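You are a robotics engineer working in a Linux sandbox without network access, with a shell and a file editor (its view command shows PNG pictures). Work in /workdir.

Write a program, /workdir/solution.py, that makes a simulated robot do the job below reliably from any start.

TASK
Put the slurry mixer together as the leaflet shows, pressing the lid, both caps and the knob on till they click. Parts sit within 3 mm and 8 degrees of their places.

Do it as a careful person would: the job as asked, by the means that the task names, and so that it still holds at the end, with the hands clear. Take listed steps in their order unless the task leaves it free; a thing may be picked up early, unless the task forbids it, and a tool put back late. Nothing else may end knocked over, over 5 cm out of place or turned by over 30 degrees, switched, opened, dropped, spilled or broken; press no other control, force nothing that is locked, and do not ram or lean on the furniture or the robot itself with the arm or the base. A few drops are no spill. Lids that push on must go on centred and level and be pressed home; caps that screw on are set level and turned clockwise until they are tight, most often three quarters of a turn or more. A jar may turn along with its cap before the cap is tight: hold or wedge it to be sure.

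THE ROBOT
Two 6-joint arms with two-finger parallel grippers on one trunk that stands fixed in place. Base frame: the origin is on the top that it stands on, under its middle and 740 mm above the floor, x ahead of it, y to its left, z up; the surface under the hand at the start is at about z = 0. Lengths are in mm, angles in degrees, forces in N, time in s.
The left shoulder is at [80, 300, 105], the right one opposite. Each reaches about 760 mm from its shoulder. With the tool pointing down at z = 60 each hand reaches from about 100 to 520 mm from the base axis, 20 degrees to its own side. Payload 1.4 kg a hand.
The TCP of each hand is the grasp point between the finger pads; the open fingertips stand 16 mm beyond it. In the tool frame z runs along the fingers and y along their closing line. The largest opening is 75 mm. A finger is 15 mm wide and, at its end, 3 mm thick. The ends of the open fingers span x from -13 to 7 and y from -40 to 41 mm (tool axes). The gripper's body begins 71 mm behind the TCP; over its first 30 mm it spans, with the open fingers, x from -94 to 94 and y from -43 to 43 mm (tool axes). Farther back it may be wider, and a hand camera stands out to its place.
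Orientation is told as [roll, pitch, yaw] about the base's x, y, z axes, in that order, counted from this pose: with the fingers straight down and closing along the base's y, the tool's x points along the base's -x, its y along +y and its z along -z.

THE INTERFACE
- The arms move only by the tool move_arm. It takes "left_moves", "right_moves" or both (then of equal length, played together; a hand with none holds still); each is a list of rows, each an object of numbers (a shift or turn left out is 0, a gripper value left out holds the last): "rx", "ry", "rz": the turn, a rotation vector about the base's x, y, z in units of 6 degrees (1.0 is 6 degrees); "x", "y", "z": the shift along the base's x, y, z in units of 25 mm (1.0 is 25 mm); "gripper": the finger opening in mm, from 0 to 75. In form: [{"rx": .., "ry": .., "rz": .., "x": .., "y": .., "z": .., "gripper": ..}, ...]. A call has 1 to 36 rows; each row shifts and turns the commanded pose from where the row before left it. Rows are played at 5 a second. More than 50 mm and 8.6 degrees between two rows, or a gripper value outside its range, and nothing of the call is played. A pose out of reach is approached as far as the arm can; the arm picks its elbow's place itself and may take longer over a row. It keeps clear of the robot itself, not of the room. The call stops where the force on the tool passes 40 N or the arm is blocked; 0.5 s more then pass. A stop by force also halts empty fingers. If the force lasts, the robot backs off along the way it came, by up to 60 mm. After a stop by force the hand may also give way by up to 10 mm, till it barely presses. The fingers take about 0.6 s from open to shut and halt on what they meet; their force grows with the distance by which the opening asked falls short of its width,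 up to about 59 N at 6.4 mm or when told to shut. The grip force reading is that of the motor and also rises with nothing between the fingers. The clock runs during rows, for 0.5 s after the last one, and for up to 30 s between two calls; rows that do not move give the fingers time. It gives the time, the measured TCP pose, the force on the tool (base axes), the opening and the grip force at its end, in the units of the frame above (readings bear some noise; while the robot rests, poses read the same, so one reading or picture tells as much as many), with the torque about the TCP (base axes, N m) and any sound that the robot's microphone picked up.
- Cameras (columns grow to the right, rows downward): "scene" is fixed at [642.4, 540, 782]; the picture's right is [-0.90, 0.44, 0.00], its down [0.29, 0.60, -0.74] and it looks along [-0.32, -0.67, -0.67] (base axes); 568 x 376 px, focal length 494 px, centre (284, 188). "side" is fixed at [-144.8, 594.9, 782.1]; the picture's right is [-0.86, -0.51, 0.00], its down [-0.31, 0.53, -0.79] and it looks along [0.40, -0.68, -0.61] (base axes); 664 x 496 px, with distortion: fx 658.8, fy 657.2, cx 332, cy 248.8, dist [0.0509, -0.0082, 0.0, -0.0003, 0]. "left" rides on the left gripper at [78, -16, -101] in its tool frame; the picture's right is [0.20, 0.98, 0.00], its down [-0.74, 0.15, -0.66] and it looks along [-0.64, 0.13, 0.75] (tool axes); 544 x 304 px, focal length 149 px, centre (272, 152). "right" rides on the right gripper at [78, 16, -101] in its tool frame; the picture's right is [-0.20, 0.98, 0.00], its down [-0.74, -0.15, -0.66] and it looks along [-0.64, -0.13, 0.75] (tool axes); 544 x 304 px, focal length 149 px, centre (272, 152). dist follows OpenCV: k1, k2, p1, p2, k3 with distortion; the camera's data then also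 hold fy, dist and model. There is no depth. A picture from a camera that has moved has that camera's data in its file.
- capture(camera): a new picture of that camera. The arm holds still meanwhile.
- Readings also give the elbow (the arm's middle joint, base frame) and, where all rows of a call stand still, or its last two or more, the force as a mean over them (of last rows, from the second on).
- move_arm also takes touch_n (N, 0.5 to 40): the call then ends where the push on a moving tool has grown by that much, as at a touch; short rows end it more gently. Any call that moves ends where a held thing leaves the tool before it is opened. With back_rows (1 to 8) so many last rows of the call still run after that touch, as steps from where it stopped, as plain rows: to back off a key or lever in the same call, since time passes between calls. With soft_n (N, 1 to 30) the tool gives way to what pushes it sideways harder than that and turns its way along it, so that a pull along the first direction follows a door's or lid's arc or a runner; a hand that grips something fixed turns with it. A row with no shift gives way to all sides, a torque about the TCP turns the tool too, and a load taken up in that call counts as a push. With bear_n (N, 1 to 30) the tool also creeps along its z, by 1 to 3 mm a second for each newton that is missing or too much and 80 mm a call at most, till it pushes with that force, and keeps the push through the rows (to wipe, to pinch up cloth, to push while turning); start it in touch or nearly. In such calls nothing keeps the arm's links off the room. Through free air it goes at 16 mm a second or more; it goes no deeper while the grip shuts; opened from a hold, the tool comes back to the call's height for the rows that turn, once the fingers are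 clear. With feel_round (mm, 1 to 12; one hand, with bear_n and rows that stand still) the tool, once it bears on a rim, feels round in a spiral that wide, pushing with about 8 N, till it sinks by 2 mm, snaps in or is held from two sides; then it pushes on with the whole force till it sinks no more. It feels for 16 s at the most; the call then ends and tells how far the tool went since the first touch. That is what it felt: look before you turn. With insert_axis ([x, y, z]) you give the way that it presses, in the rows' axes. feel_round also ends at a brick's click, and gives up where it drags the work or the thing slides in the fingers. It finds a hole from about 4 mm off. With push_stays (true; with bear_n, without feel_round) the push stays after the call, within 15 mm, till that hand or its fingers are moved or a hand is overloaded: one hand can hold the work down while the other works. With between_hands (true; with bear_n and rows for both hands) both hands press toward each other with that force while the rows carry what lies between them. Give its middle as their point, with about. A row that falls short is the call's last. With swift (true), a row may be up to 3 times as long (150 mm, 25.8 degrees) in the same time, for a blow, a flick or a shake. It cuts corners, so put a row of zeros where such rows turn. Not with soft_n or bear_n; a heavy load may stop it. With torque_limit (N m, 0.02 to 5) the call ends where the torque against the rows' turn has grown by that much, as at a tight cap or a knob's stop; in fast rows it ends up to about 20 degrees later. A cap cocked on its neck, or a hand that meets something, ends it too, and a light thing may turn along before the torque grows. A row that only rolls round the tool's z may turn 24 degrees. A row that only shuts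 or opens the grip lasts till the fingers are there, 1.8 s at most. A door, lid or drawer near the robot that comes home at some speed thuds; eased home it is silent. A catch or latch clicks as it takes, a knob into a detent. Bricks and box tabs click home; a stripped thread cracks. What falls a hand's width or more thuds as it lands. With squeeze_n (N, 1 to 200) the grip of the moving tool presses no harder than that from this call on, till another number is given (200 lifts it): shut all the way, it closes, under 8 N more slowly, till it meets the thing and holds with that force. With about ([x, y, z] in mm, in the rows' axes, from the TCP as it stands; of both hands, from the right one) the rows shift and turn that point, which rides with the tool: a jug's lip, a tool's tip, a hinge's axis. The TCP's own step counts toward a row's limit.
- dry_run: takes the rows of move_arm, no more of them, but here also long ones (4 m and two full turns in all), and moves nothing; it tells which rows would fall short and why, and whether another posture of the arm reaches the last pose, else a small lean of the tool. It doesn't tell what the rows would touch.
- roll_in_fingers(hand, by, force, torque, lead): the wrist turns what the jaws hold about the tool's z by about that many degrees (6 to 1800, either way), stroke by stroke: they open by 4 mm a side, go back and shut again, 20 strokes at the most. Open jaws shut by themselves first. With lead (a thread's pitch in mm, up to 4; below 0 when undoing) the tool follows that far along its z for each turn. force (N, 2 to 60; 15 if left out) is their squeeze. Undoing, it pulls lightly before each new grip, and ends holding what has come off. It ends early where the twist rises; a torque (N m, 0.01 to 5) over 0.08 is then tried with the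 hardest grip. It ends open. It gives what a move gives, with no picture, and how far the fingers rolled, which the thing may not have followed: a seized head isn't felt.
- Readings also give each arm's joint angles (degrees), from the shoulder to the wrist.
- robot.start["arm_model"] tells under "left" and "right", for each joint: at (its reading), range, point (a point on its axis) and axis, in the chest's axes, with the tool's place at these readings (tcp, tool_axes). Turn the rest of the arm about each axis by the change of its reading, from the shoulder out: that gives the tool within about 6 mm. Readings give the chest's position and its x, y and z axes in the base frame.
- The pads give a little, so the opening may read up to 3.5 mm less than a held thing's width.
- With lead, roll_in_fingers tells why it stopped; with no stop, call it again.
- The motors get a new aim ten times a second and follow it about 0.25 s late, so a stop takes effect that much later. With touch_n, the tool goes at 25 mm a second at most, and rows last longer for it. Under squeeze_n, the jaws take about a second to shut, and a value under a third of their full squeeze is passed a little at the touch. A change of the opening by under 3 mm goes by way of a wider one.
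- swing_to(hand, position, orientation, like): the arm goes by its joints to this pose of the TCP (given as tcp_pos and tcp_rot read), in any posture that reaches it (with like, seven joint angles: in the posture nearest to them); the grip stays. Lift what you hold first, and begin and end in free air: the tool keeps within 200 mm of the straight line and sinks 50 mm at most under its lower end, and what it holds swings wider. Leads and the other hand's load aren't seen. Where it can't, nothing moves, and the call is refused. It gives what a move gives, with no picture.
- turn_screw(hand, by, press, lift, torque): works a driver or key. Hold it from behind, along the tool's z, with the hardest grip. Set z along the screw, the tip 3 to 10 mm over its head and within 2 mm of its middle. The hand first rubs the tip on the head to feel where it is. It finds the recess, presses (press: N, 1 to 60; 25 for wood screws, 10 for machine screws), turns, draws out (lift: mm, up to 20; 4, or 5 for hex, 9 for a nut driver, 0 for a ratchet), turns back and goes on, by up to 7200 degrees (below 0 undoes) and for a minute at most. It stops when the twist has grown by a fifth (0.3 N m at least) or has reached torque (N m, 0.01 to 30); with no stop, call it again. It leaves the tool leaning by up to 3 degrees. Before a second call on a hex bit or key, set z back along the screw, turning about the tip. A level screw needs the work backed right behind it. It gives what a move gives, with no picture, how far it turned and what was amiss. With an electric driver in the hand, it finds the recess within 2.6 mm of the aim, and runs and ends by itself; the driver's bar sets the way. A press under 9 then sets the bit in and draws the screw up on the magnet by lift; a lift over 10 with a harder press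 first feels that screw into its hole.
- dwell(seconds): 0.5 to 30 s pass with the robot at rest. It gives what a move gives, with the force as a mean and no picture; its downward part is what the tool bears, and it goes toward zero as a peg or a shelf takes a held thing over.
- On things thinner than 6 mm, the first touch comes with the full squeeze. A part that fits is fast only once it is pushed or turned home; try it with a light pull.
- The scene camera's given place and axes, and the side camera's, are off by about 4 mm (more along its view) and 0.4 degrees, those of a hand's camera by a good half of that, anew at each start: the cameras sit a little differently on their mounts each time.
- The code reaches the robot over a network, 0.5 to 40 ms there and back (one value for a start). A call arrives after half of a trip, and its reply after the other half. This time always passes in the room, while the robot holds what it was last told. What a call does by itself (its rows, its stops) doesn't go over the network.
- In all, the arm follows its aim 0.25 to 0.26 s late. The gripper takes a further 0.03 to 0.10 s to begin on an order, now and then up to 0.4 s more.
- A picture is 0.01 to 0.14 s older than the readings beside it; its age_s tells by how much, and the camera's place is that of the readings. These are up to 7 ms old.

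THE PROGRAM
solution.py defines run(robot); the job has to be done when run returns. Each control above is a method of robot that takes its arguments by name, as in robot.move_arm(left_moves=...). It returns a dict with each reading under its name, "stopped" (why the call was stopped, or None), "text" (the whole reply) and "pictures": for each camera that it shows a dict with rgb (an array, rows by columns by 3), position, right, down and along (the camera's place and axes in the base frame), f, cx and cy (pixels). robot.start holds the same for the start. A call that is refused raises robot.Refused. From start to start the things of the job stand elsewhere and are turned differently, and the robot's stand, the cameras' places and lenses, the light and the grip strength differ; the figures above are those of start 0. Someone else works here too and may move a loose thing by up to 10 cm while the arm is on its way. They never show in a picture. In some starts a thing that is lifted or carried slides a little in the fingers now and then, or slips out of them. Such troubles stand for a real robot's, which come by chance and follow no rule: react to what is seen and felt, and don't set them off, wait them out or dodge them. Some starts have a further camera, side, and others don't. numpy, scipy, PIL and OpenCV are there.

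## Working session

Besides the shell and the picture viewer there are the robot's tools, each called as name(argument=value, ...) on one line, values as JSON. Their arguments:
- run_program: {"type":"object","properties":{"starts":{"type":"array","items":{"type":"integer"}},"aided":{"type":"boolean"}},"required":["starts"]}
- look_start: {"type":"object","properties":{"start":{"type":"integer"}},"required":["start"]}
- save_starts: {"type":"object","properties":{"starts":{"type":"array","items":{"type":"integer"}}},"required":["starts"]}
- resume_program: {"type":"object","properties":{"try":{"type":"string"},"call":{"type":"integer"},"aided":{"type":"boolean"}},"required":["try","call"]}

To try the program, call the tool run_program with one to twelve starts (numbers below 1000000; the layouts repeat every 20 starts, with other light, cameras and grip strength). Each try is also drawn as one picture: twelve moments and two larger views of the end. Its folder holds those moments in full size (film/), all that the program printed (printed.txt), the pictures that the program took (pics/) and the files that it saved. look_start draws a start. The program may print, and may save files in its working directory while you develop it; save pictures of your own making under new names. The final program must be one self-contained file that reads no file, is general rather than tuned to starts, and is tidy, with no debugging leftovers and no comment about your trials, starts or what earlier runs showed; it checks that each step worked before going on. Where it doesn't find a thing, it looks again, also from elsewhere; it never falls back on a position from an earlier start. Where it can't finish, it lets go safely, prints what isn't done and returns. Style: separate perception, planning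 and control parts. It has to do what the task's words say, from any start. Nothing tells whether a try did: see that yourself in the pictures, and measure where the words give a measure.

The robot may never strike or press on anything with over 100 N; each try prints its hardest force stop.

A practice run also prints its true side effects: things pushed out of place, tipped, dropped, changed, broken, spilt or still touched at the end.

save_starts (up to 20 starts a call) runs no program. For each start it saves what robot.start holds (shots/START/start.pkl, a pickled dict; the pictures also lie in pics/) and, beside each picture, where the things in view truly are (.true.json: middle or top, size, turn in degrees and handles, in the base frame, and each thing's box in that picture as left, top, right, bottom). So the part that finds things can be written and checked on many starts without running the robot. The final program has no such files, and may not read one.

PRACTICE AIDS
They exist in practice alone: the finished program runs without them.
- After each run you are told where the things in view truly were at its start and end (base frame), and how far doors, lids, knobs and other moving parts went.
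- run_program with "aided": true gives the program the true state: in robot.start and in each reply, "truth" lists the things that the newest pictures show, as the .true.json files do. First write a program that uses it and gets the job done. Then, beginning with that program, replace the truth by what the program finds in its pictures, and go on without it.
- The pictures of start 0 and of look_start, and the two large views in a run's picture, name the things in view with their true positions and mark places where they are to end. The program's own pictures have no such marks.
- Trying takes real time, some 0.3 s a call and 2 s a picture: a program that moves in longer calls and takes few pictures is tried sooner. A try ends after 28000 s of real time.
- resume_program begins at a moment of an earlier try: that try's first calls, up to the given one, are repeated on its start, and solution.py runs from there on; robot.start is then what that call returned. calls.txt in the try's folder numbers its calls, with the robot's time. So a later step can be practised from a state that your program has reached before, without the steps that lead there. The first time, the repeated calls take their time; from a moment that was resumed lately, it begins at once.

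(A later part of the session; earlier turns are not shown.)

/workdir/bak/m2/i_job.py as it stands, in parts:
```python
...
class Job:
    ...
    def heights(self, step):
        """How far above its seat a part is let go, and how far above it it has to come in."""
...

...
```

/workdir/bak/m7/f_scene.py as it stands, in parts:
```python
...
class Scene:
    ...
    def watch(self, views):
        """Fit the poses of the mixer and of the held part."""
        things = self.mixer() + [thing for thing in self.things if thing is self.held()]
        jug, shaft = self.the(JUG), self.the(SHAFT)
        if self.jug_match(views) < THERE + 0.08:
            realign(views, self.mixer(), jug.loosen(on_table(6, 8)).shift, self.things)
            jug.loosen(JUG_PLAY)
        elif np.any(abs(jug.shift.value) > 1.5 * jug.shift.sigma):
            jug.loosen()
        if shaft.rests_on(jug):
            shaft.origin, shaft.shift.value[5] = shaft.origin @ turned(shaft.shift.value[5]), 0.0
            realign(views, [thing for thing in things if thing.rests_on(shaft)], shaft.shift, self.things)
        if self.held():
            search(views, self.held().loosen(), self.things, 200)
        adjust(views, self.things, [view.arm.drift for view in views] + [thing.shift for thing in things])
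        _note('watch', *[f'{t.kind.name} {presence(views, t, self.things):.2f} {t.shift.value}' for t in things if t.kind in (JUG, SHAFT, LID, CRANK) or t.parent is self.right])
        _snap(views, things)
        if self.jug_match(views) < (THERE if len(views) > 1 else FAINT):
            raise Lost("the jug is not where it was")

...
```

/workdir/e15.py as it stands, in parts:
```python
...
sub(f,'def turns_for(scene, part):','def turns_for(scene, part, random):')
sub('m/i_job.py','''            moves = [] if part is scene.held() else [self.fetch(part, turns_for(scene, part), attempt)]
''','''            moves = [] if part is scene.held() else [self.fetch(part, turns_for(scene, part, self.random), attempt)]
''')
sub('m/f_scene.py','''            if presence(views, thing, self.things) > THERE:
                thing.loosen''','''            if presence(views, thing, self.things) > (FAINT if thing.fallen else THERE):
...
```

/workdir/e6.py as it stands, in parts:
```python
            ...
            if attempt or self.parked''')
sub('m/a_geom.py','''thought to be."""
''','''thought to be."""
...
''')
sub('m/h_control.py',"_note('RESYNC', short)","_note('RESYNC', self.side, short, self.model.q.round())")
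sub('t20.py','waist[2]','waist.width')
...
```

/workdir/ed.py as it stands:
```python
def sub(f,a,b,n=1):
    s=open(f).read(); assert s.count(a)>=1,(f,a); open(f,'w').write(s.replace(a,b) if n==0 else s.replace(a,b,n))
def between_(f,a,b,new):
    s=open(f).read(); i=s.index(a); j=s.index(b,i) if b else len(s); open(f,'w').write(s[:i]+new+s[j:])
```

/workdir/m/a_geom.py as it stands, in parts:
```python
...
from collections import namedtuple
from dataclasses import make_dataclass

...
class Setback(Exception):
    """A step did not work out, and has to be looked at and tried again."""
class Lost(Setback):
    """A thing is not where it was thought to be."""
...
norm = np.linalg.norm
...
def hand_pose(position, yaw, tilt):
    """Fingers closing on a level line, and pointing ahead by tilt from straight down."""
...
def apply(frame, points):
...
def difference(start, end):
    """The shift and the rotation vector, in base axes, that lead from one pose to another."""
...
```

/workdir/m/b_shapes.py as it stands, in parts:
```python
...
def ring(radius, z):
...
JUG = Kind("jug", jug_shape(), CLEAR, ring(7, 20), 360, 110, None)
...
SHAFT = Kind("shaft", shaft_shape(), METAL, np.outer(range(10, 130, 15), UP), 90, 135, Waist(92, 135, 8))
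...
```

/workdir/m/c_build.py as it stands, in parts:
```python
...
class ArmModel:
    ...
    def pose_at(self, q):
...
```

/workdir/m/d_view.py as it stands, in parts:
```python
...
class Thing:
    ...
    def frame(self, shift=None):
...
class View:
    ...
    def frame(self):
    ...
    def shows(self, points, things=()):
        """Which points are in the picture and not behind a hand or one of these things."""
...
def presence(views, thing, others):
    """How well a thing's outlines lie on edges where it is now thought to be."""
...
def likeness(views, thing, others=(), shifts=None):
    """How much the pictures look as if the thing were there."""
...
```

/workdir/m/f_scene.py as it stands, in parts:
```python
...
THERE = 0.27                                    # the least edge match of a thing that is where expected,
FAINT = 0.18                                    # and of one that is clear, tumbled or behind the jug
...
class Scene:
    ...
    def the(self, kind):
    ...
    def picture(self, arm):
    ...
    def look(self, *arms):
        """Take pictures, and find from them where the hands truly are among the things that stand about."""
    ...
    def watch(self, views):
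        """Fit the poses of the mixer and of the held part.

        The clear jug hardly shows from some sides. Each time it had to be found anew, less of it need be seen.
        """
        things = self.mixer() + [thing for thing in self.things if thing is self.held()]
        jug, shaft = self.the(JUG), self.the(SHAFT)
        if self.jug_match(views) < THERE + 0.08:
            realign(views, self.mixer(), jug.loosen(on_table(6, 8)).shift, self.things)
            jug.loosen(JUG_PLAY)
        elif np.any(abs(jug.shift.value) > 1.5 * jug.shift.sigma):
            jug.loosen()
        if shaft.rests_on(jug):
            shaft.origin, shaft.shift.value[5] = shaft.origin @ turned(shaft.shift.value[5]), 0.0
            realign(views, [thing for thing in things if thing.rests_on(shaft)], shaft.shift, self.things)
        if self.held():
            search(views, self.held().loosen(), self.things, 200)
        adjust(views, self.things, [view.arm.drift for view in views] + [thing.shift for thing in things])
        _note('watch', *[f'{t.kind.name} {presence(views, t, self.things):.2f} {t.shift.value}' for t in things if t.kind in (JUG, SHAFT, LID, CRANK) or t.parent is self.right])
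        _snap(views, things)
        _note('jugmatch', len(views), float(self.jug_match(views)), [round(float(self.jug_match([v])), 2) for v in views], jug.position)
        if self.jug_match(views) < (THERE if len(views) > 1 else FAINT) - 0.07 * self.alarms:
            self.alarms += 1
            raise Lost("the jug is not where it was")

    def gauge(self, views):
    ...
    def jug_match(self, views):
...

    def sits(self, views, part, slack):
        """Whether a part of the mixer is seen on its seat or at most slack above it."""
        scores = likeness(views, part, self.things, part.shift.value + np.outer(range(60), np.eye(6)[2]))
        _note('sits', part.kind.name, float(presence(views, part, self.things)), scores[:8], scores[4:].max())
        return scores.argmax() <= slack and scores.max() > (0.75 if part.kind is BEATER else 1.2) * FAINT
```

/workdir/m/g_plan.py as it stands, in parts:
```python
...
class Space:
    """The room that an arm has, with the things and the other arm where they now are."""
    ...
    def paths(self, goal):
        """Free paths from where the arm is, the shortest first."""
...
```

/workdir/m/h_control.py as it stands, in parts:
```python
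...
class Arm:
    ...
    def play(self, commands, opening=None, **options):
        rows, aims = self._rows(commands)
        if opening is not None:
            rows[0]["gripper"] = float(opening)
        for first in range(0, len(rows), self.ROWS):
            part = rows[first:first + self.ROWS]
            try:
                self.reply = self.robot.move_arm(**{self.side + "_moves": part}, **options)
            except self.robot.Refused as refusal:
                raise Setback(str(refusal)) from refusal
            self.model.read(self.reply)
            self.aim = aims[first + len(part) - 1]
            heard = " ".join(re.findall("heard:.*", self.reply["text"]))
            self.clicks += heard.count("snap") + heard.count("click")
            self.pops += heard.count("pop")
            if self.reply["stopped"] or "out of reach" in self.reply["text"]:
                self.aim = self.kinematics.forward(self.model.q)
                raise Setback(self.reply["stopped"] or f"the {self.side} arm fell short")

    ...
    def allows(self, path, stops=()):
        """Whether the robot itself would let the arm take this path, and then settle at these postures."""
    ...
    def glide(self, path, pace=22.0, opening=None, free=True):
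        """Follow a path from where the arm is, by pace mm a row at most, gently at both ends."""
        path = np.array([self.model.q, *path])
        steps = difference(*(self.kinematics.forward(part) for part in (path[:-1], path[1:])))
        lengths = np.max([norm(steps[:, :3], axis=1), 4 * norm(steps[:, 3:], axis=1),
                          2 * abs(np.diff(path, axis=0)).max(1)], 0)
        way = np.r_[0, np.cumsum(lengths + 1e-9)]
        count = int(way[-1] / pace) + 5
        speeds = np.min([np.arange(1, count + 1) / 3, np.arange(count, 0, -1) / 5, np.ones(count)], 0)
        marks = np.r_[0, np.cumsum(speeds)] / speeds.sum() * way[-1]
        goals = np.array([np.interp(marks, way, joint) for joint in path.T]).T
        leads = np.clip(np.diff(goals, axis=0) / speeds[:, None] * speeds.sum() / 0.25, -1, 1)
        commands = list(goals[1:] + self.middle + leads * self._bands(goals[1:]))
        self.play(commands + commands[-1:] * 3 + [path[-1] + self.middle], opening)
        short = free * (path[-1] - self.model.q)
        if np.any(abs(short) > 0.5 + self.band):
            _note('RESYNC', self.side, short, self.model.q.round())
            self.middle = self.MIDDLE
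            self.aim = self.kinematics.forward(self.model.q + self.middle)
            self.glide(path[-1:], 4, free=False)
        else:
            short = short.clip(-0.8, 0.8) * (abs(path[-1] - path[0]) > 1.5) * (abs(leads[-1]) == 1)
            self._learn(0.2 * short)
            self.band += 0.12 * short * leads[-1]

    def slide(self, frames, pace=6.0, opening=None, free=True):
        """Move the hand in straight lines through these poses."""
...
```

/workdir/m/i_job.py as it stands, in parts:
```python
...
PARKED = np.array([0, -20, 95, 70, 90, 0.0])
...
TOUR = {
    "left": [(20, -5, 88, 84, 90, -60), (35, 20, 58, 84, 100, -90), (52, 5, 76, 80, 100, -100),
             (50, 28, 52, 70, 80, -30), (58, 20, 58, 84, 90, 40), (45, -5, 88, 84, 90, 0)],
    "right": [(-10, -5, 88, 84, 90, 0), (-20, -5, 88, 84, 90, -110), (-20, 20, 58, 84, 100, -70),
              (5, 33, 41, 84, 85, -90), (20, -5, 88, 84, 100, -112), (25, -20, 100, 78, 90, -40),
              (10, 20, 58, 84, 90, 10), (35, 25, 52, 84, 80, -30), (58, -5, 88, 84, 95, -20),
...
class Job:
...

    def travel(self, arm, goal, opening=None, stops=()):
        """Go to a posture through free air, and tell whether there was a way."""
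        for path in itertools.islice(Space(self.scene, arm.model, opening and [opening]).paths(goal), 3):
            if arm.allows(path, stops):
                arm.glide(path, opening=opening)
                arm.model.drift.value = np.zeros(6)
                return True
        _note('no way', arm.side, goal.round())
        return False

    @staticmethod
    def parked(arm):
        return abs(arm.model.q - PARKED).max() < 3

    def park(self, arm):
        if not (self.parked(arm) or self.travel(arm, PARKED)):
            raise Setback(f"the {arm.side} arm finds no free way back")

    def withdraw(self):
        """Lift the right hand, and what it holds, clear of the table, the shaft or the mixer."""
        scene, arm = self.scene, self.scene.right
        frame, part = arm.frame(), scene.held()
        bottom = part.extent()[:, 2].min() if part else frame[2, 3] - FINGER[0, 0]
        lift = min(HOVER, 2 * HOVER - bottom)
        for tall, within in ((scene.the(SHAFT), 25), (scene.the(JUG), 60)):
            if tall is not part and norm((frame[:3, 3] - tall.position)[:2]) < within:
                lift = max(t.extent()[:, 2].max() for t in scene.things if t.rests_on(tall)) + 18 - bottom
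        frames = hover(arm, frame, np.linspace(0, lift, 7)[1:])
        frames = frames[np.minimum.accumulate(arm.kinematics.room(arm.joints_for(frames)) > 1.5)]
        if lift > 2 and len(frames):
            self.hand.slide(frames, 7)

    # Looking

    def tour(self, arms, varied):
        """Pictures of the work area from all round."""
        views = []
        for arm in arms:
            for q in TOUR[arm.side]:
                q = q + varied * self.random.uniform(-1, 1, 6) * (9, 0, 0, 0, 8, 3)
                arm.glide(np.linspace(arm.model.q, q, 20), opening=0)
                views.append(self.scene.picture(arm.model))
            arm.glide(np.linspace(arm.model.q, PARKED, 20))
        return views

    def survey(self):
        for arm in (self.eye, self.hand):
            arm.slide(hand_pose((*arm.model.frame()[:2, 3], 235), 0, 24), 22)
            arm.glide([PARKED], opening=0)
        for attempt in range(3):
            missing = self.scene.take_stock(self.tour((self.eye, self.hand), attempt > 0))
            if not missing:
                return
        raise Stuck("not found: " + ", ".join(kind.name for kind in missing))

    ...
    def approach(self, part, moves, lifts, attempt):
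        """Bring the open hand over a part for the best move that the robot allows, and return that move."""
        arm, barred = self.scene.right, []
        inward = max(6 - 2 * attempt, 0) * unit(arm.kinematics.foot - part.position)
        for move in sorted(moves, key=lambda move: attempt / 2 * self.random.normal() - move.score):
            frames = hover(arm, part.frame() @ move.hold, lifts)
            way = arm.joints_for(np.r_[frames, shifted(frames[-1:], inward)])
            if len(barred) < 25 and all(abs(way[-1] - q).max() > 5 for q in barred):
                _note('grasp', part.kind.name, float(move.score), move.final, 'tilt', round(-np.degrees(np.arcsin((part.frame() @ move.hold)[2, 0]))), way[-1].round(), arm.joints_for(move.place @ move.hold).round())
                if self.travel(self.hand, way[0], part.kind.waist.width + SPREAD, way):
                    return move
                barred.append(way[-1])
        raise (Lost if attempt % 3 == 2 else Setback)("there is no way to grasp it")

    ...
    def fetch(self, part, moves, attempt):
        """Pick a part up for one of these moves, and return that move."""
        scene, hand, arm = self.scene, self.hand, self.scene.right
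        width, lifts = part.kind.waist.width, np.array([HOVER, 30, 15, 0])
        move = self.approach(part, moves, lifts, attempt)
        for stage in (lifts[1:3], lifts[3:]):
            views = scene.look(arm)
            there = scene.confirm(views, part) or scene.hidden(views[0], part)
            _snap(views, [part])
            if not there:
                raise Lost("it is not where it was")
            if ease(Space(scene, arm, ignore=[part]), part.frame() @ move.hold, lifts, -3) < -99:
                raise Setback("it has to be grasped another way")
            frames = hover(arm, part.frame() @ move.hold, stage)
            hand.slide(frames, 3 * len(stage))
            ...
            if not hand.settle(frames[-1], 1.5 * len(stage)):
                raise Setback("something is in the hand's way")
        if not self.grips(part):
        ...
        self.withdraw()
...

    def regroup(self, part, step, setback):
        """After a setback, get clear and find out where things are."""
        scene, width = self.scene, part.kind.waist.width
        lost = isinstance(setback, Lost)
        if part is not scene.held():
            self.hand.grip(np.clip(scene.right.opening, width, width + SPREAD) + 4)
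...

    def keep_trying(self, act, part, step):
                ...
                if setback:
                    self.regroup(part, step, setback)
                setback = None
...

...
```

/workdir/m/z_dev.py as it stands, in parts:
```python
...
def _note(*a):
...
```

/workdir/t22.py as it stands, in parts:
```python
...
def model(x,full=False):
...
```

```bash
cd /workdir && python3 - <<'E'
from ed import *
f='m/f_scene.py'
sub(f,'''        """Fit the poses of the mixer and of the held part.

        The clear jug hardly shows from some sides. Each time it had to be found anew, less of it need be seen.
        """
''','''        """Fit the poses of the mixer and of the held part."""
''')
sub(f,'''        if self.jug_match(views) < (THERE if len(views) > 1 else FAINT) - 0.07 * self.alarms:
            self.alarms += 1
            raise Lost("the jug is not where it was")
''','''        self.expect_jug(self.jug_match(views), THERE if len(views) > 1 else FAINT)

    def check_jug(self, views):
        """Make sure that the jug has not been moved, if its place is in view."""
        jug = self.the(JUG)
        if any(view.shows(apply(jug.frame(), ring(47, 1))).mean() >= 0.5 for view in views):
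            _note('checkjug', float(presence(views, jug, self.things)))
            self.expect_jug(presence(views, jug, self.things), FAINT)

    def expect_jug(self, match, least):
        """The clear jug hardly shows from some sides. Each time it had to be found anew, less of it need be seen."""
        if match < least - 0.07 * self.alarms:
            self.alarms += 1
            raise Lost("the jug is not where it was")
''')
between_(f,'    def sits(self',None,'''    def heights(self, views, part):
        """How much it looks as if a part of the mixer were on its seat, and each millimetre above it."""
        scores = likeness(views, part, self.things, part.shift.value + np.outer(range(60), np.eye(6)[2]))
        _note('sits', part.kind.name, float(presence(views, part, self.things)), scores[:8], scores[4:].max())
        return scores


''')
f='m/h_control.py'
sub(f,'''                raise Setback(self.reply["stopped"] or f"the {self.side} arm fell short")''',
'''                raise Lost(self.reply["stopped"]) if self.reply["stopped"] else Setback("the arm fell short")''')
sub(f,'''        if np.any(abs(short) > 0.5 + self.band):
''','''        if free and norm(difference(self.model.pose_at(path[-1]), self.model.frame())[:3]) > 25:
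            self.play([self.model.q + self.middle])
            raise Lost(f"the {self.side} hand was held up")
        if np.any(abs(short) > 0.5 + self.band):
''')
f='m/i_job.py'
between_(f,'    def travel(self','    @staticmethod','''    def travel(self, arm, goal, opening=None, stops=()):
        """Go to a posture through free air, and tell whether there was a way.

        On its way to the stops of a grasp, the hand looks for the jug before it goes below the rim.
        """
        for path in itertools.islice(Space(self.scene, arm.model, opening and [opening]).paths(goal), 3):
            if arm.allows(path, stops):
                pause = np.flatnonzero(arm.model.pose_at(path)[:, 2, 3] > JUG.height + 25).max(initial=0)
                if len(stops) and 0 < pause < len(path) - 3:
                    arm.glide(path[:pause + 1], opening=opening)
                    self.scene.check_jug(self.scene.look(arm.model))
                    path = path[pause:]
                arm.glide(path, opening=opening)
                arm.model.drift.value = np.zeros(6)
                return True
        _note('no way', arm.side, goal.round())
        return False

''')
sub(f,'''        for tall, within in ((scene.the(SHAFT), 25), (scene.the(JUG), 60)):
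            if tall is not part and norm((frame[:3, 3] - tall.position)[:2]) < within:
''','''        for tall in scene.things:
            if tall is not part and norm((frame[:3, 3] - tall.position)[:2]) < {SHAFT: 25, JUG: 60}.get(tall.kind, 0):
''')
between_(f,'    def tour(self','        for attempt in range(3):\n            missing','''    @staticmethod
    def roam(arm, q):
        """Go about as far as a posture high above all things."""
        with suppress(Setback):
            arm.glide(np.linspace(arm.model.q, q, 20), opening=0)

    def tour(self, arms, varied):
        """Pictures of the work area from all round."""
        views = []
        for arm in arms:
            for q in TOUR[arm.side]:
                self.roam(arm, q + varied * self.random.uniform(-1, 1, 6) * (9, 0, 0, 0, 8, 3))
                views.append(self.scene.picture(arm.model))
            self.roam(arm, PARKED)
        return views

    def survey(self):
        for arm in (self.eye, self.hand):
            with suppress(Setback):
                arm.slide(hand_pose((*arm.model.frame()[:2, 3], 235), 0, 24), 22)
            self.roam(arm, PARKED)
''')
sub(f,'''        raise (Lost if attempt % 3 == 2 else Setback)("there is no way to grasp it")''','''        raise Setback("there is no way to grasp it")''')
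sub(f,'''            views = scene.look(arm)
            there =''','''            views = scene.look(arm)
            scene.check_jug(views)
            there =''')
sub(f,'''raise Setback("something is in the hand's way")''','''raise Lost("something is in the hand's way")''')
sub(f,'''    def regroup(self, part, step, setback):
        """After a setback, get clear and find out where things are."""
        scene, width = self.scene, part.kind.waist.width
        lost = isinstance(setback, Lost)
''','''    def regroup(self, part, step, lost):
        """After a setback, get clear and, if something is lost, find out where things are."""
        scene, width = self.scene, part.kind.waist.width
''')
sub(f,"self.regroup(part, step, setback)","self.regroup(part, step, isinstance(setback, Lost) or attempt % 3 == 0)")
sub('m/a_geom.py',"from dataclasses","from contextlib import suppress\nfrom dataclasses")
E
sed -n '/def withdraw/,/# Looking/p' m/i_job.py
```

```text
    def withdraw(self):
        """Lift the right hand, and what it holds, clear of the table, the shaft or the mixer."""
        scene, arm = self.scene, self.scene.right
        frame, part = arm.frame(), scene.held()
        bottom = part.extent()[:, 2].min() if part else frame[2, 3] - FINGER[0, 0]
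        lift = min(HOVER, 2 * HOVER - bottom)
        for tall in scene.things:
            if tall is not part and norm((frame[:3, 3] - tall.position)[:2]) < {SHAFT: 25, JUG: 60}.get(tall.kind, 0):
                lift = max(t.extent()[:, 2].max() for t in scene.things if t.rests_on(tall)) + 18 - bottom
        frames = hover(arm, frame, np.linspace(0, lift, 7)[1:])
        frames = frames[np.minimum.accumulate(arm.kinematics.room(arm.joints_for(frames)) > 1.5)]
        if lift > 2 and len(frames):
            self.hand.slide(frames, 7)

    # Looking
```

```bash
cd /workdir && wc -l m/*.py && cat m/i_job.py
```

```text
   128 m/a_geom.py
   221 m/b_shapes.py
   195 m/c_build.py
   318 m/d_view.py
   164 m/e_find.py
   208 m/f_scene.py
   305 m/g_plan.py
   164 m/h_control.py
   485 m/i_job.py
    73 m/z_dev.py
  2261 total
# ======================================================================
# Control: the job
# ======================================================================

PARKED = np.array([0, -20, 95, 70, 90, 0.0])
# Postures, well above all things, from which the hands' cameras together see the whole work area.
TOUR = {
    "left": [(20, -5, 88, 84, 90, -60), (35, 20, 58, 84, 100, -90), (52, 5, 76, 80, 100, -100),
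             (50, 28, 52, 70, 80, -30), (58, 20, 58, 84, 90, 40), (45, -5, 88, 84, 90, 0)],
    "right": [(-10, -5, 88, 84, 90, 0), (-20, -5, 88, 84, 90, -110), (-20, 20, 58, 84, 100, -70),
              (5, 33, 41, 84, 85, -90), (20, -5, 88, 84, 100, -112), (25, -20, 100, 78, 90, -40),
              (10, 20, 58, 84, 90, 10), (35, 25, 52, 84, 80, -30), (58, -5, 88, 84, 95, -20),
              (50, 28, 52, 70, 90, 60), (35, 33, 41, 84, 100, 105), (55, 10, 70, 84, 80, 112),
              (25, -5, 88, 84, 80, 112)]}
TRIES = 14      # for each step


class Job:
    def __init__(self, robot):
        self.scene = Scene(robot)
        self.hand, self.eye = Arm(robot, self.scene.right), Arm(robot, self.scene.left)
        self.random = np.random.default_rng(0)
        self.home = None            # where the part of the present step was last taken from
        self.holds = {}             # for each part on the mixer, the hand's pose in its frame when it was let go
        self.done = []

    # Getting about

    def travel(self, arm, goal, opening=None, stops=()):
        """Go to a posture through free air, and tell whether there was a way.

        On its way to the stops of a grasp, the hand looks for the jug before it goes below the rim.
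        """
        for path in itertools.islice(Space(self.scene, arm.model, opening and [opening]).paths(goal), 3):
            if arm.allows(path, stops):
                pause = np.flatnonzero(arm.model.pose_at(path)[:, 2, 3] > JUG.height + 25).max(initial=0)
                if len(stops) and 0 < pause < len(path) - 3:
                    arm.glide(path[:pause + 1], opening=opening)
                    self.scene.check_jug(self.scene.look(arm.model))
                    path = path[pause:]
                arm.glide(path, opening=opening)
                arm.model.drift.value = np.zeros(6)
                return True
        _note('no way', arm.side, goal.round())
        return False

    @staticmethod
    def parked(arm):
        return abs(arm.model.q - PARKED).max() < 3

    def park(self, arm):
        if not (self.parked(arm) or self.travel(arm, PARKED)):
            raise Setback(f"the {arm.side} arm finds no free way back")

    def withdraw(self):
        """Lift the right hand, and what it holds, clear of the table, the shaft or the mixer."""
        scene, arm = self.scene, self.scene.right
        frame, part = arm.frame(), scene.held()
        bottom = part.extent()[:, 2].min() if part else frame[2, 3] - FINGER[0, 0]
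        lift = min(HOVER, 2 * HOVER - bottom)
        for tall in scene.things:
            if tall is not part and norm((frame[:3, 3] - tall.position)[:2]) < {SHAFT: 25, JUG: 60}.get(tall.kind, 0):
                lift = max(t.extent()[:, 2].max() for t in scene.things if t.rests_on(tall)) + 18 - bottom
        frames = hover(arm, frame, np.linspace(0, lift, 7)[1:])
        frames = frames[np.minimum.accumulate(arm.kinematics.room(arm.joints_for(frames)) > 1.5)]
        if lift > 2 and len(frames):
            self.hand.slide(frames, 7)

    # Looking

    @staticmethod
    def roam(arm, q):
        """Go about as far as a posture high above all things."""
        with suppress(Setback):
            arm.glide(np.linspace(arm.model.q, q, 20), opening=0)

    def tour(self, arms, varied):
        """Pictures of the work area from all round."""
        views = []
        for arm in arms:
            for q in TOUR[arm.side]:
                self.roam(arm, q + varied * self.random.uniform(-1, 1, 6) * (9, 0, 0, 0, 8, 3))
                views.append(self.scene.picture(arm.model))
            self.roam(arm, PARKED)
        return views

    def survey(self):
        for arm in (self.eye, self.hand):
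            with suppress(Setback):
                arm.slide(hand_pose((*arm.model.frame()[:2, 3], 235), 0, 24), 22)
            self.roam(arm, PARKED)
        for attempt in range(3):
            missing = self.scene.take_stock(self.tour((self.eye, self.hand), attempt > 0))
            if not missing:
                return
        raise Stuck("not found: " + ", ".join(kind.name for kind in missing))

    def look_for(self, part):
        """Look round until both the part and the jug are found again."""
        self.park(self.eye)
        self.park(self.hand)
        free = [self.eye] if self.scene.held() else [self.hand, self.eye]
        for attempt in range(3):
            gone = self.scene.update(self.tour(free[:attempt + 1], attempt > 0), part)
            if part not in gone and self.scene.the(JUG) not in gone:
                return
        raise Stuck("not found: " + ", ".join(thing.kind.name for thing in gone))

    def post_eye(self, points, hand_poses):
        """Bring the left camera to where it sees these points while the right hand takes those poses."""
        scene, arm = self.scene, self.scene.right
        postures = arm.joints_for(hand_poses)
        space = Space(scene, scene.left, other_at=np.r_[[arm.q], postures[arm.kinematics.room(postures) > 0]])
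        across = bearing(points.mean(0) - (arm.frame() @ arm.mount)[:3, 3])
        screens = [(hand_shape(arm.opening), hand_poses[0])] + [(t.shape, t.frame()) for t in scene.mixer()]
        if not any(self.travel(self.eye, q) for q in viewpoints(space, points, across, screens, self.random)[:6]):
            raise Setback("the left hand finds no place to watch from")

    def watch(self):
        views = self.scene.look(self.scene.left, self.scene.right)
        self.scene.watch(views)
        return views

    # Taking and carrying

    def approach(self, part, moves, lifts, attempt):
        """Bring the open hand over a part for the best move that the robot allows, and return that move."""
        arm, barred = self.scene.right, []
        inward = max(6 - 2 * attempt, 0) * unit(arm.kinematics.foot - part.position)
        for move in sorted(moves, key=lambda move: attempt / 2 * self.random.normal() - move.score):
            frames = hover(arm, part.frame() @ move.hold, lifts)
            way = arm.joints_for(np.r_[frames, shifted(frames[-1:], inward)])
            if len(barred) < 25 and all(abs(way[-1] - q).max() > 5 for q in barred):
                _note('grasp', part.kind.name, float(move.score), move.final, 'tilt', round(-np.degrees(np.arcsin((part.frame() @ move.hold)[2, 0]))), way[-1].round(), arm.joints_for(move.place @ move.hold).round())
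                if self.travel(self.hand, way[0], part.kind.waist.width + SPREAD, way):
                    return move
                barred.append(way[-1])
        raise Setback("there is no way to grasp it")

    def grips(self, part):
        """Shut the fingers, and tell whether they have the part between them."""
        widths = [part.kind.waist.width, part.kind.height] if part.fallen else [part.kind.waist.width]
        return min(widths) - 4 < self.hand.grip(0) < max(widths) + 2

    def fetch(self, part, moves, attempt):
        """Pick a part up for one of these moves, and return that move."""
        scene, hand, arm = self.scene, self.hand, self.scene.right
        width, lifts = part.kind.waist.width, np.array([HOVER, 30, 15, 0])
        move = self.approach(part, moves, lifts, attempt)
        for stage in (lifts[1:3], lifts[3:]):
            views = scene.look(arm)
            scene.check_jug(views)
            there = scene.confirm(views, part) or scene.hidden(views[0], part)
            _snap(views, [part])
            if not there:
                raise Lost("it is not where it was")
            if ease(Space(scene, arm, ignore=[part]), part.frame() @ move.hold, lifts, -3) < -99:
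                raise Setback("it has to be grasped another way")
            frames = hover(arm, part.frame() @ move.hold, stage)
            hand.slide(frames, 3 * len(stage))
            _note('down', difference(frames[-1], arm.frame()))
            if not hand.settle(frames[-1], 1.5 * len(stage)):
                raise Lost("something is in the hand's way")
        if not self.grips(part):
            raise Lost("the fingers did not close on it")
        _note('grip', float(arm.opening))
        self.home, local = part.place(), inverse(arm.frame()) @ part.frame()
        middle = apply(local, (*part.kind.waist.at, part.kind.waist.low + 6))
        scene.hold(part, shifted(local, (0, -middle[1], 0)))
        self.withdraw()
        views = scene.look(arm)
        if scene.refit_hold(views) < 0.08 and not scene.hidden(views[0], part):
            hand.slide(hover(arm, frames[-1], lifts[1:]), 4, free=False)
            self.lose(part)
            raise Lost("it is not in the fingers")
        _snap(views, [part])
        return move

    def lose(self, part):
        part.put(*self.home).fallen = part.kind in TUMBLES

    def carry(self, part, step, moves):
        """Take the held part to above the place of the first move that works, or else back to where it was."""
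        scene, arm = self.scene, self.scene.right
        moves = moves + [Move(0, inverse(part.local()), Thing(part.kind).put(*self.home).frame(), False)]
        for move in moves:
            frame = hover(arm, move.place @ move.hold, heights_of(scene, step)[1] if move.final else HOVER)
            if self.travel(self.hand, arm.kinematics.within(arm.joints_for(frame), 3)):
                return move
        raise Setback("there is no way to carry it")

    def set_down(self, part, place):
        """Put the held part on the table, or the shaft back in its stand."""
        scene, arm = self.scene, self.scene.right
        scene.refit_hold(scene.look(arm))
        frame = place @ inverse(part.local())
        frames = hover(arm, frame, [30, 5 - SHAFT_FOOT if part.kind is SHAFT else 8])
        self.hand.slide(frames)
        if part.kind is SHAFT:
            self.hand.settle(frames[-1], 0.7)
        self.hand.slide(hover(arm, frame, -3), 1.5, free=False)
        if part.kind is SHAFT and part.position[2] > place[2, 3] + 8:
            raise Setback("it does not go into its stand")
        resting = upright(part.position * (1, 1, 0), yaw_of(part.frame())), LOOSE
        self.hand.grip(part.kind.waist.width + SPREAD)
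        part.put(*(self.home if part.kind is SHAFT else resting))
        self.withdraw()
        if part.fallen:
            self.look_for(part)

    # Fitting

    def line_up(self, part, gate):
        """Bring the held part to just over a gate, correcting by sight until it is centred."""
        scene, hand = self.scene, self.hand
        for height in (8, 3, 3, 3):
            goal = aim_at(scene, part, gate, gate.touch + height)
            if norm(difference(goal, scene.right.frame())) > 3:
                hand.slide(goal, 4)
            if height == 3:
                hand.settle(goal, 0.7)
            self.watch()
            _note('lined', offset_from(scene, part, gate), 'miss', difference(goal, hand.model.frame()))
            if height == 3 and norm(offset_from(scene, part, gate)[:2]) < 1.0:
                return

    def thread(self, part, gate):
        scene, hand = self.scene, self.hand
        for _ in range(3):
            self.line_up(part, gate)
            hand.slide(aim_at(scene, part, gate, gate.through - 5), 1.5, free=False)
            _note('in', offset_from(scene, part, gate), hand.reply['right_ft_force'])
            self.watch()
            _note('seen', offset_from(scene, part, gate), _truth(part.kind.name))
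            *aside, above = offset_from(scene, part, gate)
            if hand.clicks or (above < -0.4 * (gate.touch - gate.through) and norm(aside) < 5):
                return
            hand.slide(raised(scene.right.frame(), 8 - above), 3, free=False)
        raise Setback("it does not go on")

    def press(self, part, point, strokes, clicks):
        """Press down on a point of a part, harder and harder, until so many clicks have been heard.

        The knob gets light, short strokes. A hard one levers the shaft cap off, and under
        a lasting load on the crank the beaters creep round the shaft.
        """
        hand, q = self.hand, self.scene.right.q
        bear, rise = (hand.jab, 1.5) if part.kind is KNOB else (hand.push, 6)
        for force in 8 + rise * np.arange(strokes):
            if hand.clicks < clicks:
                bear(q, point, -force * UP)
                _note('press', force, hand.reply['right_ft_force'], hand.clicks)
        if part.kind is not KNOB:
            hand.push(hand.model.q, point, 0 * UP)

    def return_to(self, part):
        """Get ready to touch a part of the mixer again, and return the pose in which to hold it."""
        if self.parked(self.eye):
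            waist = pose((*part.kind.waist.at, 0))
            for hold in waist @ turned([0, 15, -15, 35, -35, 60, -60]) @ inverse(waist) @ self.holds[part]:
                if self.travel(self.hand, self.scene.right.joints_for(raised(part.frame() @ hold, 35))):
                    self.holds[part] = hold
                    break
            else:
                raise Setback("there is no way back to it")
            self.post_eye(part.position + np.outer([-10, 10, 30], UP), (part.frame() @ hold)[None])
        self.watch()
        return part.frame() @ self.holds[part]

    def press_from_above(self, part):
        """Press on a part that has been let go, with the fingertips on its top, and tell whether it clicked."""
        hand, frame, before = self.hand, self.return_to(part), self.hand.clicks
        top = apply(part.frame(), part.kind.height * UP)
        tip = min(apply(frame, [(x, 0, FINGER[0, 0]) for x in FINGER[0, 1:3]]), key=lambda point: point[2])
        frame = shifted(frame, top - tip)
        hand.slide(raised(frame, 20))
        hand.grip(20 if part.kind is LID else 2)
        hand.slide(raised(frame, 10), 4)
        hand.settle(raised(frame, 10), 1.0)
        hand.slide(raised(frame, -3), 1.5, free=False)
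        self.press(part, top, 5, before + 1)
        self.withdraw()
        return hand.clicks > before

    def refasten(self, step):
        """If something was heard to spring loose and not to click again, press the last parts home once more."""
        hand = self.hand
        for part, its_step in list(zip(self.holds, STEPS))[-2:]:
            if its_step.clicks and hand.clicks - hand.pops < step.clicks:
                self.park(self.eye)
                self.press_from_above(part)
                self.park(self.eye)
        hand.clicks, hand.pops = int(step.clicks), 0

    def turn_crank(self, within, *regard):
        """With the crank or its knob in the fingers, turn the shaft by what is seen to be amiss."""
        scene, shaft = self.scene, self.scene.the(SHAFT)
        for _ in range(3):
            scene.gauge(self.watch())
            amiss, axis = crank_amiss(scene, *regard), pose(scene.the(CRANK).position)
            _note(' held amiss', regard, float(amiss), _yaws(scene))
            if abs(amiss) < within:
                return
            turns = axis @ turned(np.linspace(0, amiss, 5)[1:]) @ inverse(axis)
            self.hand.slide(turns @ scene.right.frame(), 1.5, free=False)
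            shaft.origin = shaft.origin @ turned(amiss)

    def point_crank(self, part, within):
        """Turn the shaft by its crank or by the knob, until the crank stays over the jug's handle.

        The crank has play on the shaft. If the beaters are askew, it goes as far as they need and then comes back.
        """
        scene, hand, opening = self.scene, self.hand, part.kind.waist.width + SPREAD
        self.post_eye(works_of(scene), self.return_to(part)[None])
        for attempt in range(5):
            scene.gauge(self.watch())
            _note('amiss', float(crank_amiss(scene)), _yaws(scene))
            askew = attempt < 2 and abs(crank_amiss(scene, 1)) > (2 + attempt) * within
            if abs(crank_amiss(scene)) < within + 0.3 * attempt and not askew:
                return
            frame = part.frame() @ self.holds[part]
            hand.slide(raised(frame, [25, 0]), 3, opening)
            hand.settle(frame, 1.0)
            hand.grip(0)
            if askew:
                self.turn_crank(within, 1)
            self.turn_crank(within / 2)
            hand.grip(opening)
            self.withdraw()
        raise Setback("the crank does not stay over the handle")

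    def fit(self, part, step):
        """Put the held part on the mixer, and let go of it there."""
        scene, hand, arm = self.scene, self.hand, self.scene.right
        views = scene.look(arm)
        scene.refit_hold(views)
        scene.watch(views)
        seat, lowest = seat_of(scene, step)[:3, 3], heights_of(scene, step)[0]
        first = step.gates[0]
        mouth = apply(scene.the(first.host).frame(), (*first.at, first.touch))
        at_mouth = aim_at(scene, part, first, first.touch)
        self.post_eye(np.linspace(mouth + 20 * UP, seat - 10 * UP, 5),
                      raised(at_mouth, np.linspace(0, seat[2] + lowest - mouth[2] - 10, 3)))
        views = scene.look(scene.left, arm)
        scene.refit_hold(views)
        scene.watch(views)
        hand.clicks = 0
        for gate in step.gates:
            self.thread(part, gate)
        if step.clicks:
            self.press(part, part.position, 4, 1)
        if lowest:
            hand.slide(aim_at(scene, part, first, step.seat[2] + lowest), 4, free=False)
        self.let_go(part, step)

    def let_go(self, part, step):
        host = self.scene.the(step.host)
        turn = yaw_of(inverse(host.frame()) @ part.frame())
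        if step.host is SHAFT and part.kind.period:
            turn -= wrap(turn, 90)
        self.holds[part] = inverse(part.local())
        part.put(upright(step.seat, turn), step.play, host)
        self.hand.grip(part.kind.waist.width + 0.7 * SPREAD)
        self.withdraw()

    def inspect(self, part, slack):
        """Make sure by sight that a part sits, if need be from other sides."""
        for attempt in range(4):
            if attempt or self.parked(self.eye):
                self.post_eye(part.position + np.outer([-10, 10, 30], UP), self.scene.right.frame()[None])
            if self.scene.sits(self.watch(), part, slack):
                return True
        return False

    # The steps

    def regroup(self, part, step, lost):
        """After a setback, get clear and, if something is lost, find out where things are."""
        scene, width = self.scene, part.kind.waist.width
        if part is not scene.held():
            self.hand.grip(np.clip(scene.right.opening, width, width + SPREAD) + 4)
        elif step.clicks and self.hand.clicks:
            self.let_go(part, step)
        elif not self.grips(part):
            seat, lost = seat_of(scene, step), True
            if norm((part.position - seat[:3, 3])[:2]) > 6:
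                self.lose(part)
            else:
                self.let_go(part, step)
        self.withdraw()
        self.park(self.eye)
        if lost:
            self.look_for(part)

    def keep_trying(self, act, part, step):
        """Repeat an act until it tells that it is done, regrouping after each setback."""
        setback, self.hand.clicks, self.scene.alarms = None, 0, 0
        for attempt in range(TRIES):
            try:
                if setback:
                    self.regroup(part, step, isinstance(setback, Lost) or attempt % 3 == 0)
                setback = None
                if act(part, step, attempt):
                    return
            except Setback as trouble:
                print(f"Setback with the {part.kind.name}: {trouble}")
                _note('SETBACK', trouble)
                setback = trouble
        raise Stuck(f"the {part.kind.name} could not be put in its place")

    def put_aside(self, part, step, attempt):
        def moves():
            return [move for move in moves_for(self.scene, part, step) if not move.final]

        if part is not self.scene.held():
            self.fetch(part, moves(), attempt)
        self.set_down(part, self.carry(part, step, moves()).place)
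        return True

    def put_on(self, part, step, attempt):
        scene, final = self.scene, attempt % 2 == 1
        if part.fallen:
            moves = [] if part is scene.held() else [self.fetch(part, turns_for(scene, part, self.random), attempt)]
            self.set_down(part, self.carry(part, step, moves).place)
            return False
        if part is not scene.held() and part not in scene.mixer():
            final = self.fetch(part, moves_for(scene, part, step, 16 + 8 * attempt), attempt).final
        if part is scene.held():
            move = self.carry(part, step, sorted(moves_for(scene, part, step), key=lambda m: m.final != final))
            if not move.final:
                self.set_down(part, move.place)
                return False
            self.fit(part, step)
        if not (self.hand.clicks or self.inspect(part, 10 if step.clicks else 3)):
            self.lose(part)
            raise Lost("it is not on its seat")
        if step.clicks and not (self.hand.clicks or self.press_from_above(part)):
            part.put(raised(part.frame(), 2), IN_HAND)
            raise Lost("it did not click")
        self.refasten(step)
        if part.kind in (CRANK, KNOB):
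            self.point_crank(part, 1.5 if part.kind is KNOB else 8)
        _note('placed', part.kind.name, _truth(part.kind.name), _truth('jug'))
        self.park(self.eye)
        return not self.hand.pops

    def assemble(self):
        scene = self.scene
        if not scene.things:  # DEV
            self.survey()
            _save(self)
        if not self.done:  # DEV
            for part, step in [(t, s) for t in scene.things for s in STEPS[1:] if t.kind is s.kind]:
                if hemmed_in(scene, part):
                    self.keep_trying(self.put_aside, part, step)
        for step in STEPS[len(self.done):]:
            _save(self)
            part = next(t for t in scene.things if t.kind is step.kind and t not in scene.mixer())
            self.keep_trying(self.put_on, part, step)
            self.done.append(step)

    def clear_away(self):
        """Put down what is still held, and take both hands out of the way."""
        part = self.scene.held()
        if part:
            self.withdraw()
            self.park(self.eye)
            self.keep_trying(self.put_aside, part, next(step for step in STEPS if step.kind is part.kind))
        if not self.parked(self.hand):
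            self.withdraw()
        self.park(self.eye)
        self.park(self.hand)


def run(robot):
    job = _restore(robot) or Job(robot)
    try:
        job.assemble()
        print("The mixer is put together.")
    except (Setback, Stuck, robot.Refused) as trouble:
        print(f"Stopped: {trouble}. Not put on: " + ", ".join(step.kind.name for step in STEPS[len(job.done):]))
    try:
        job.clear_away()
    except (Setback, Stuck, robot.Refused) as trouble:
        print(f"The hands could not be put away: {trouble}")
```

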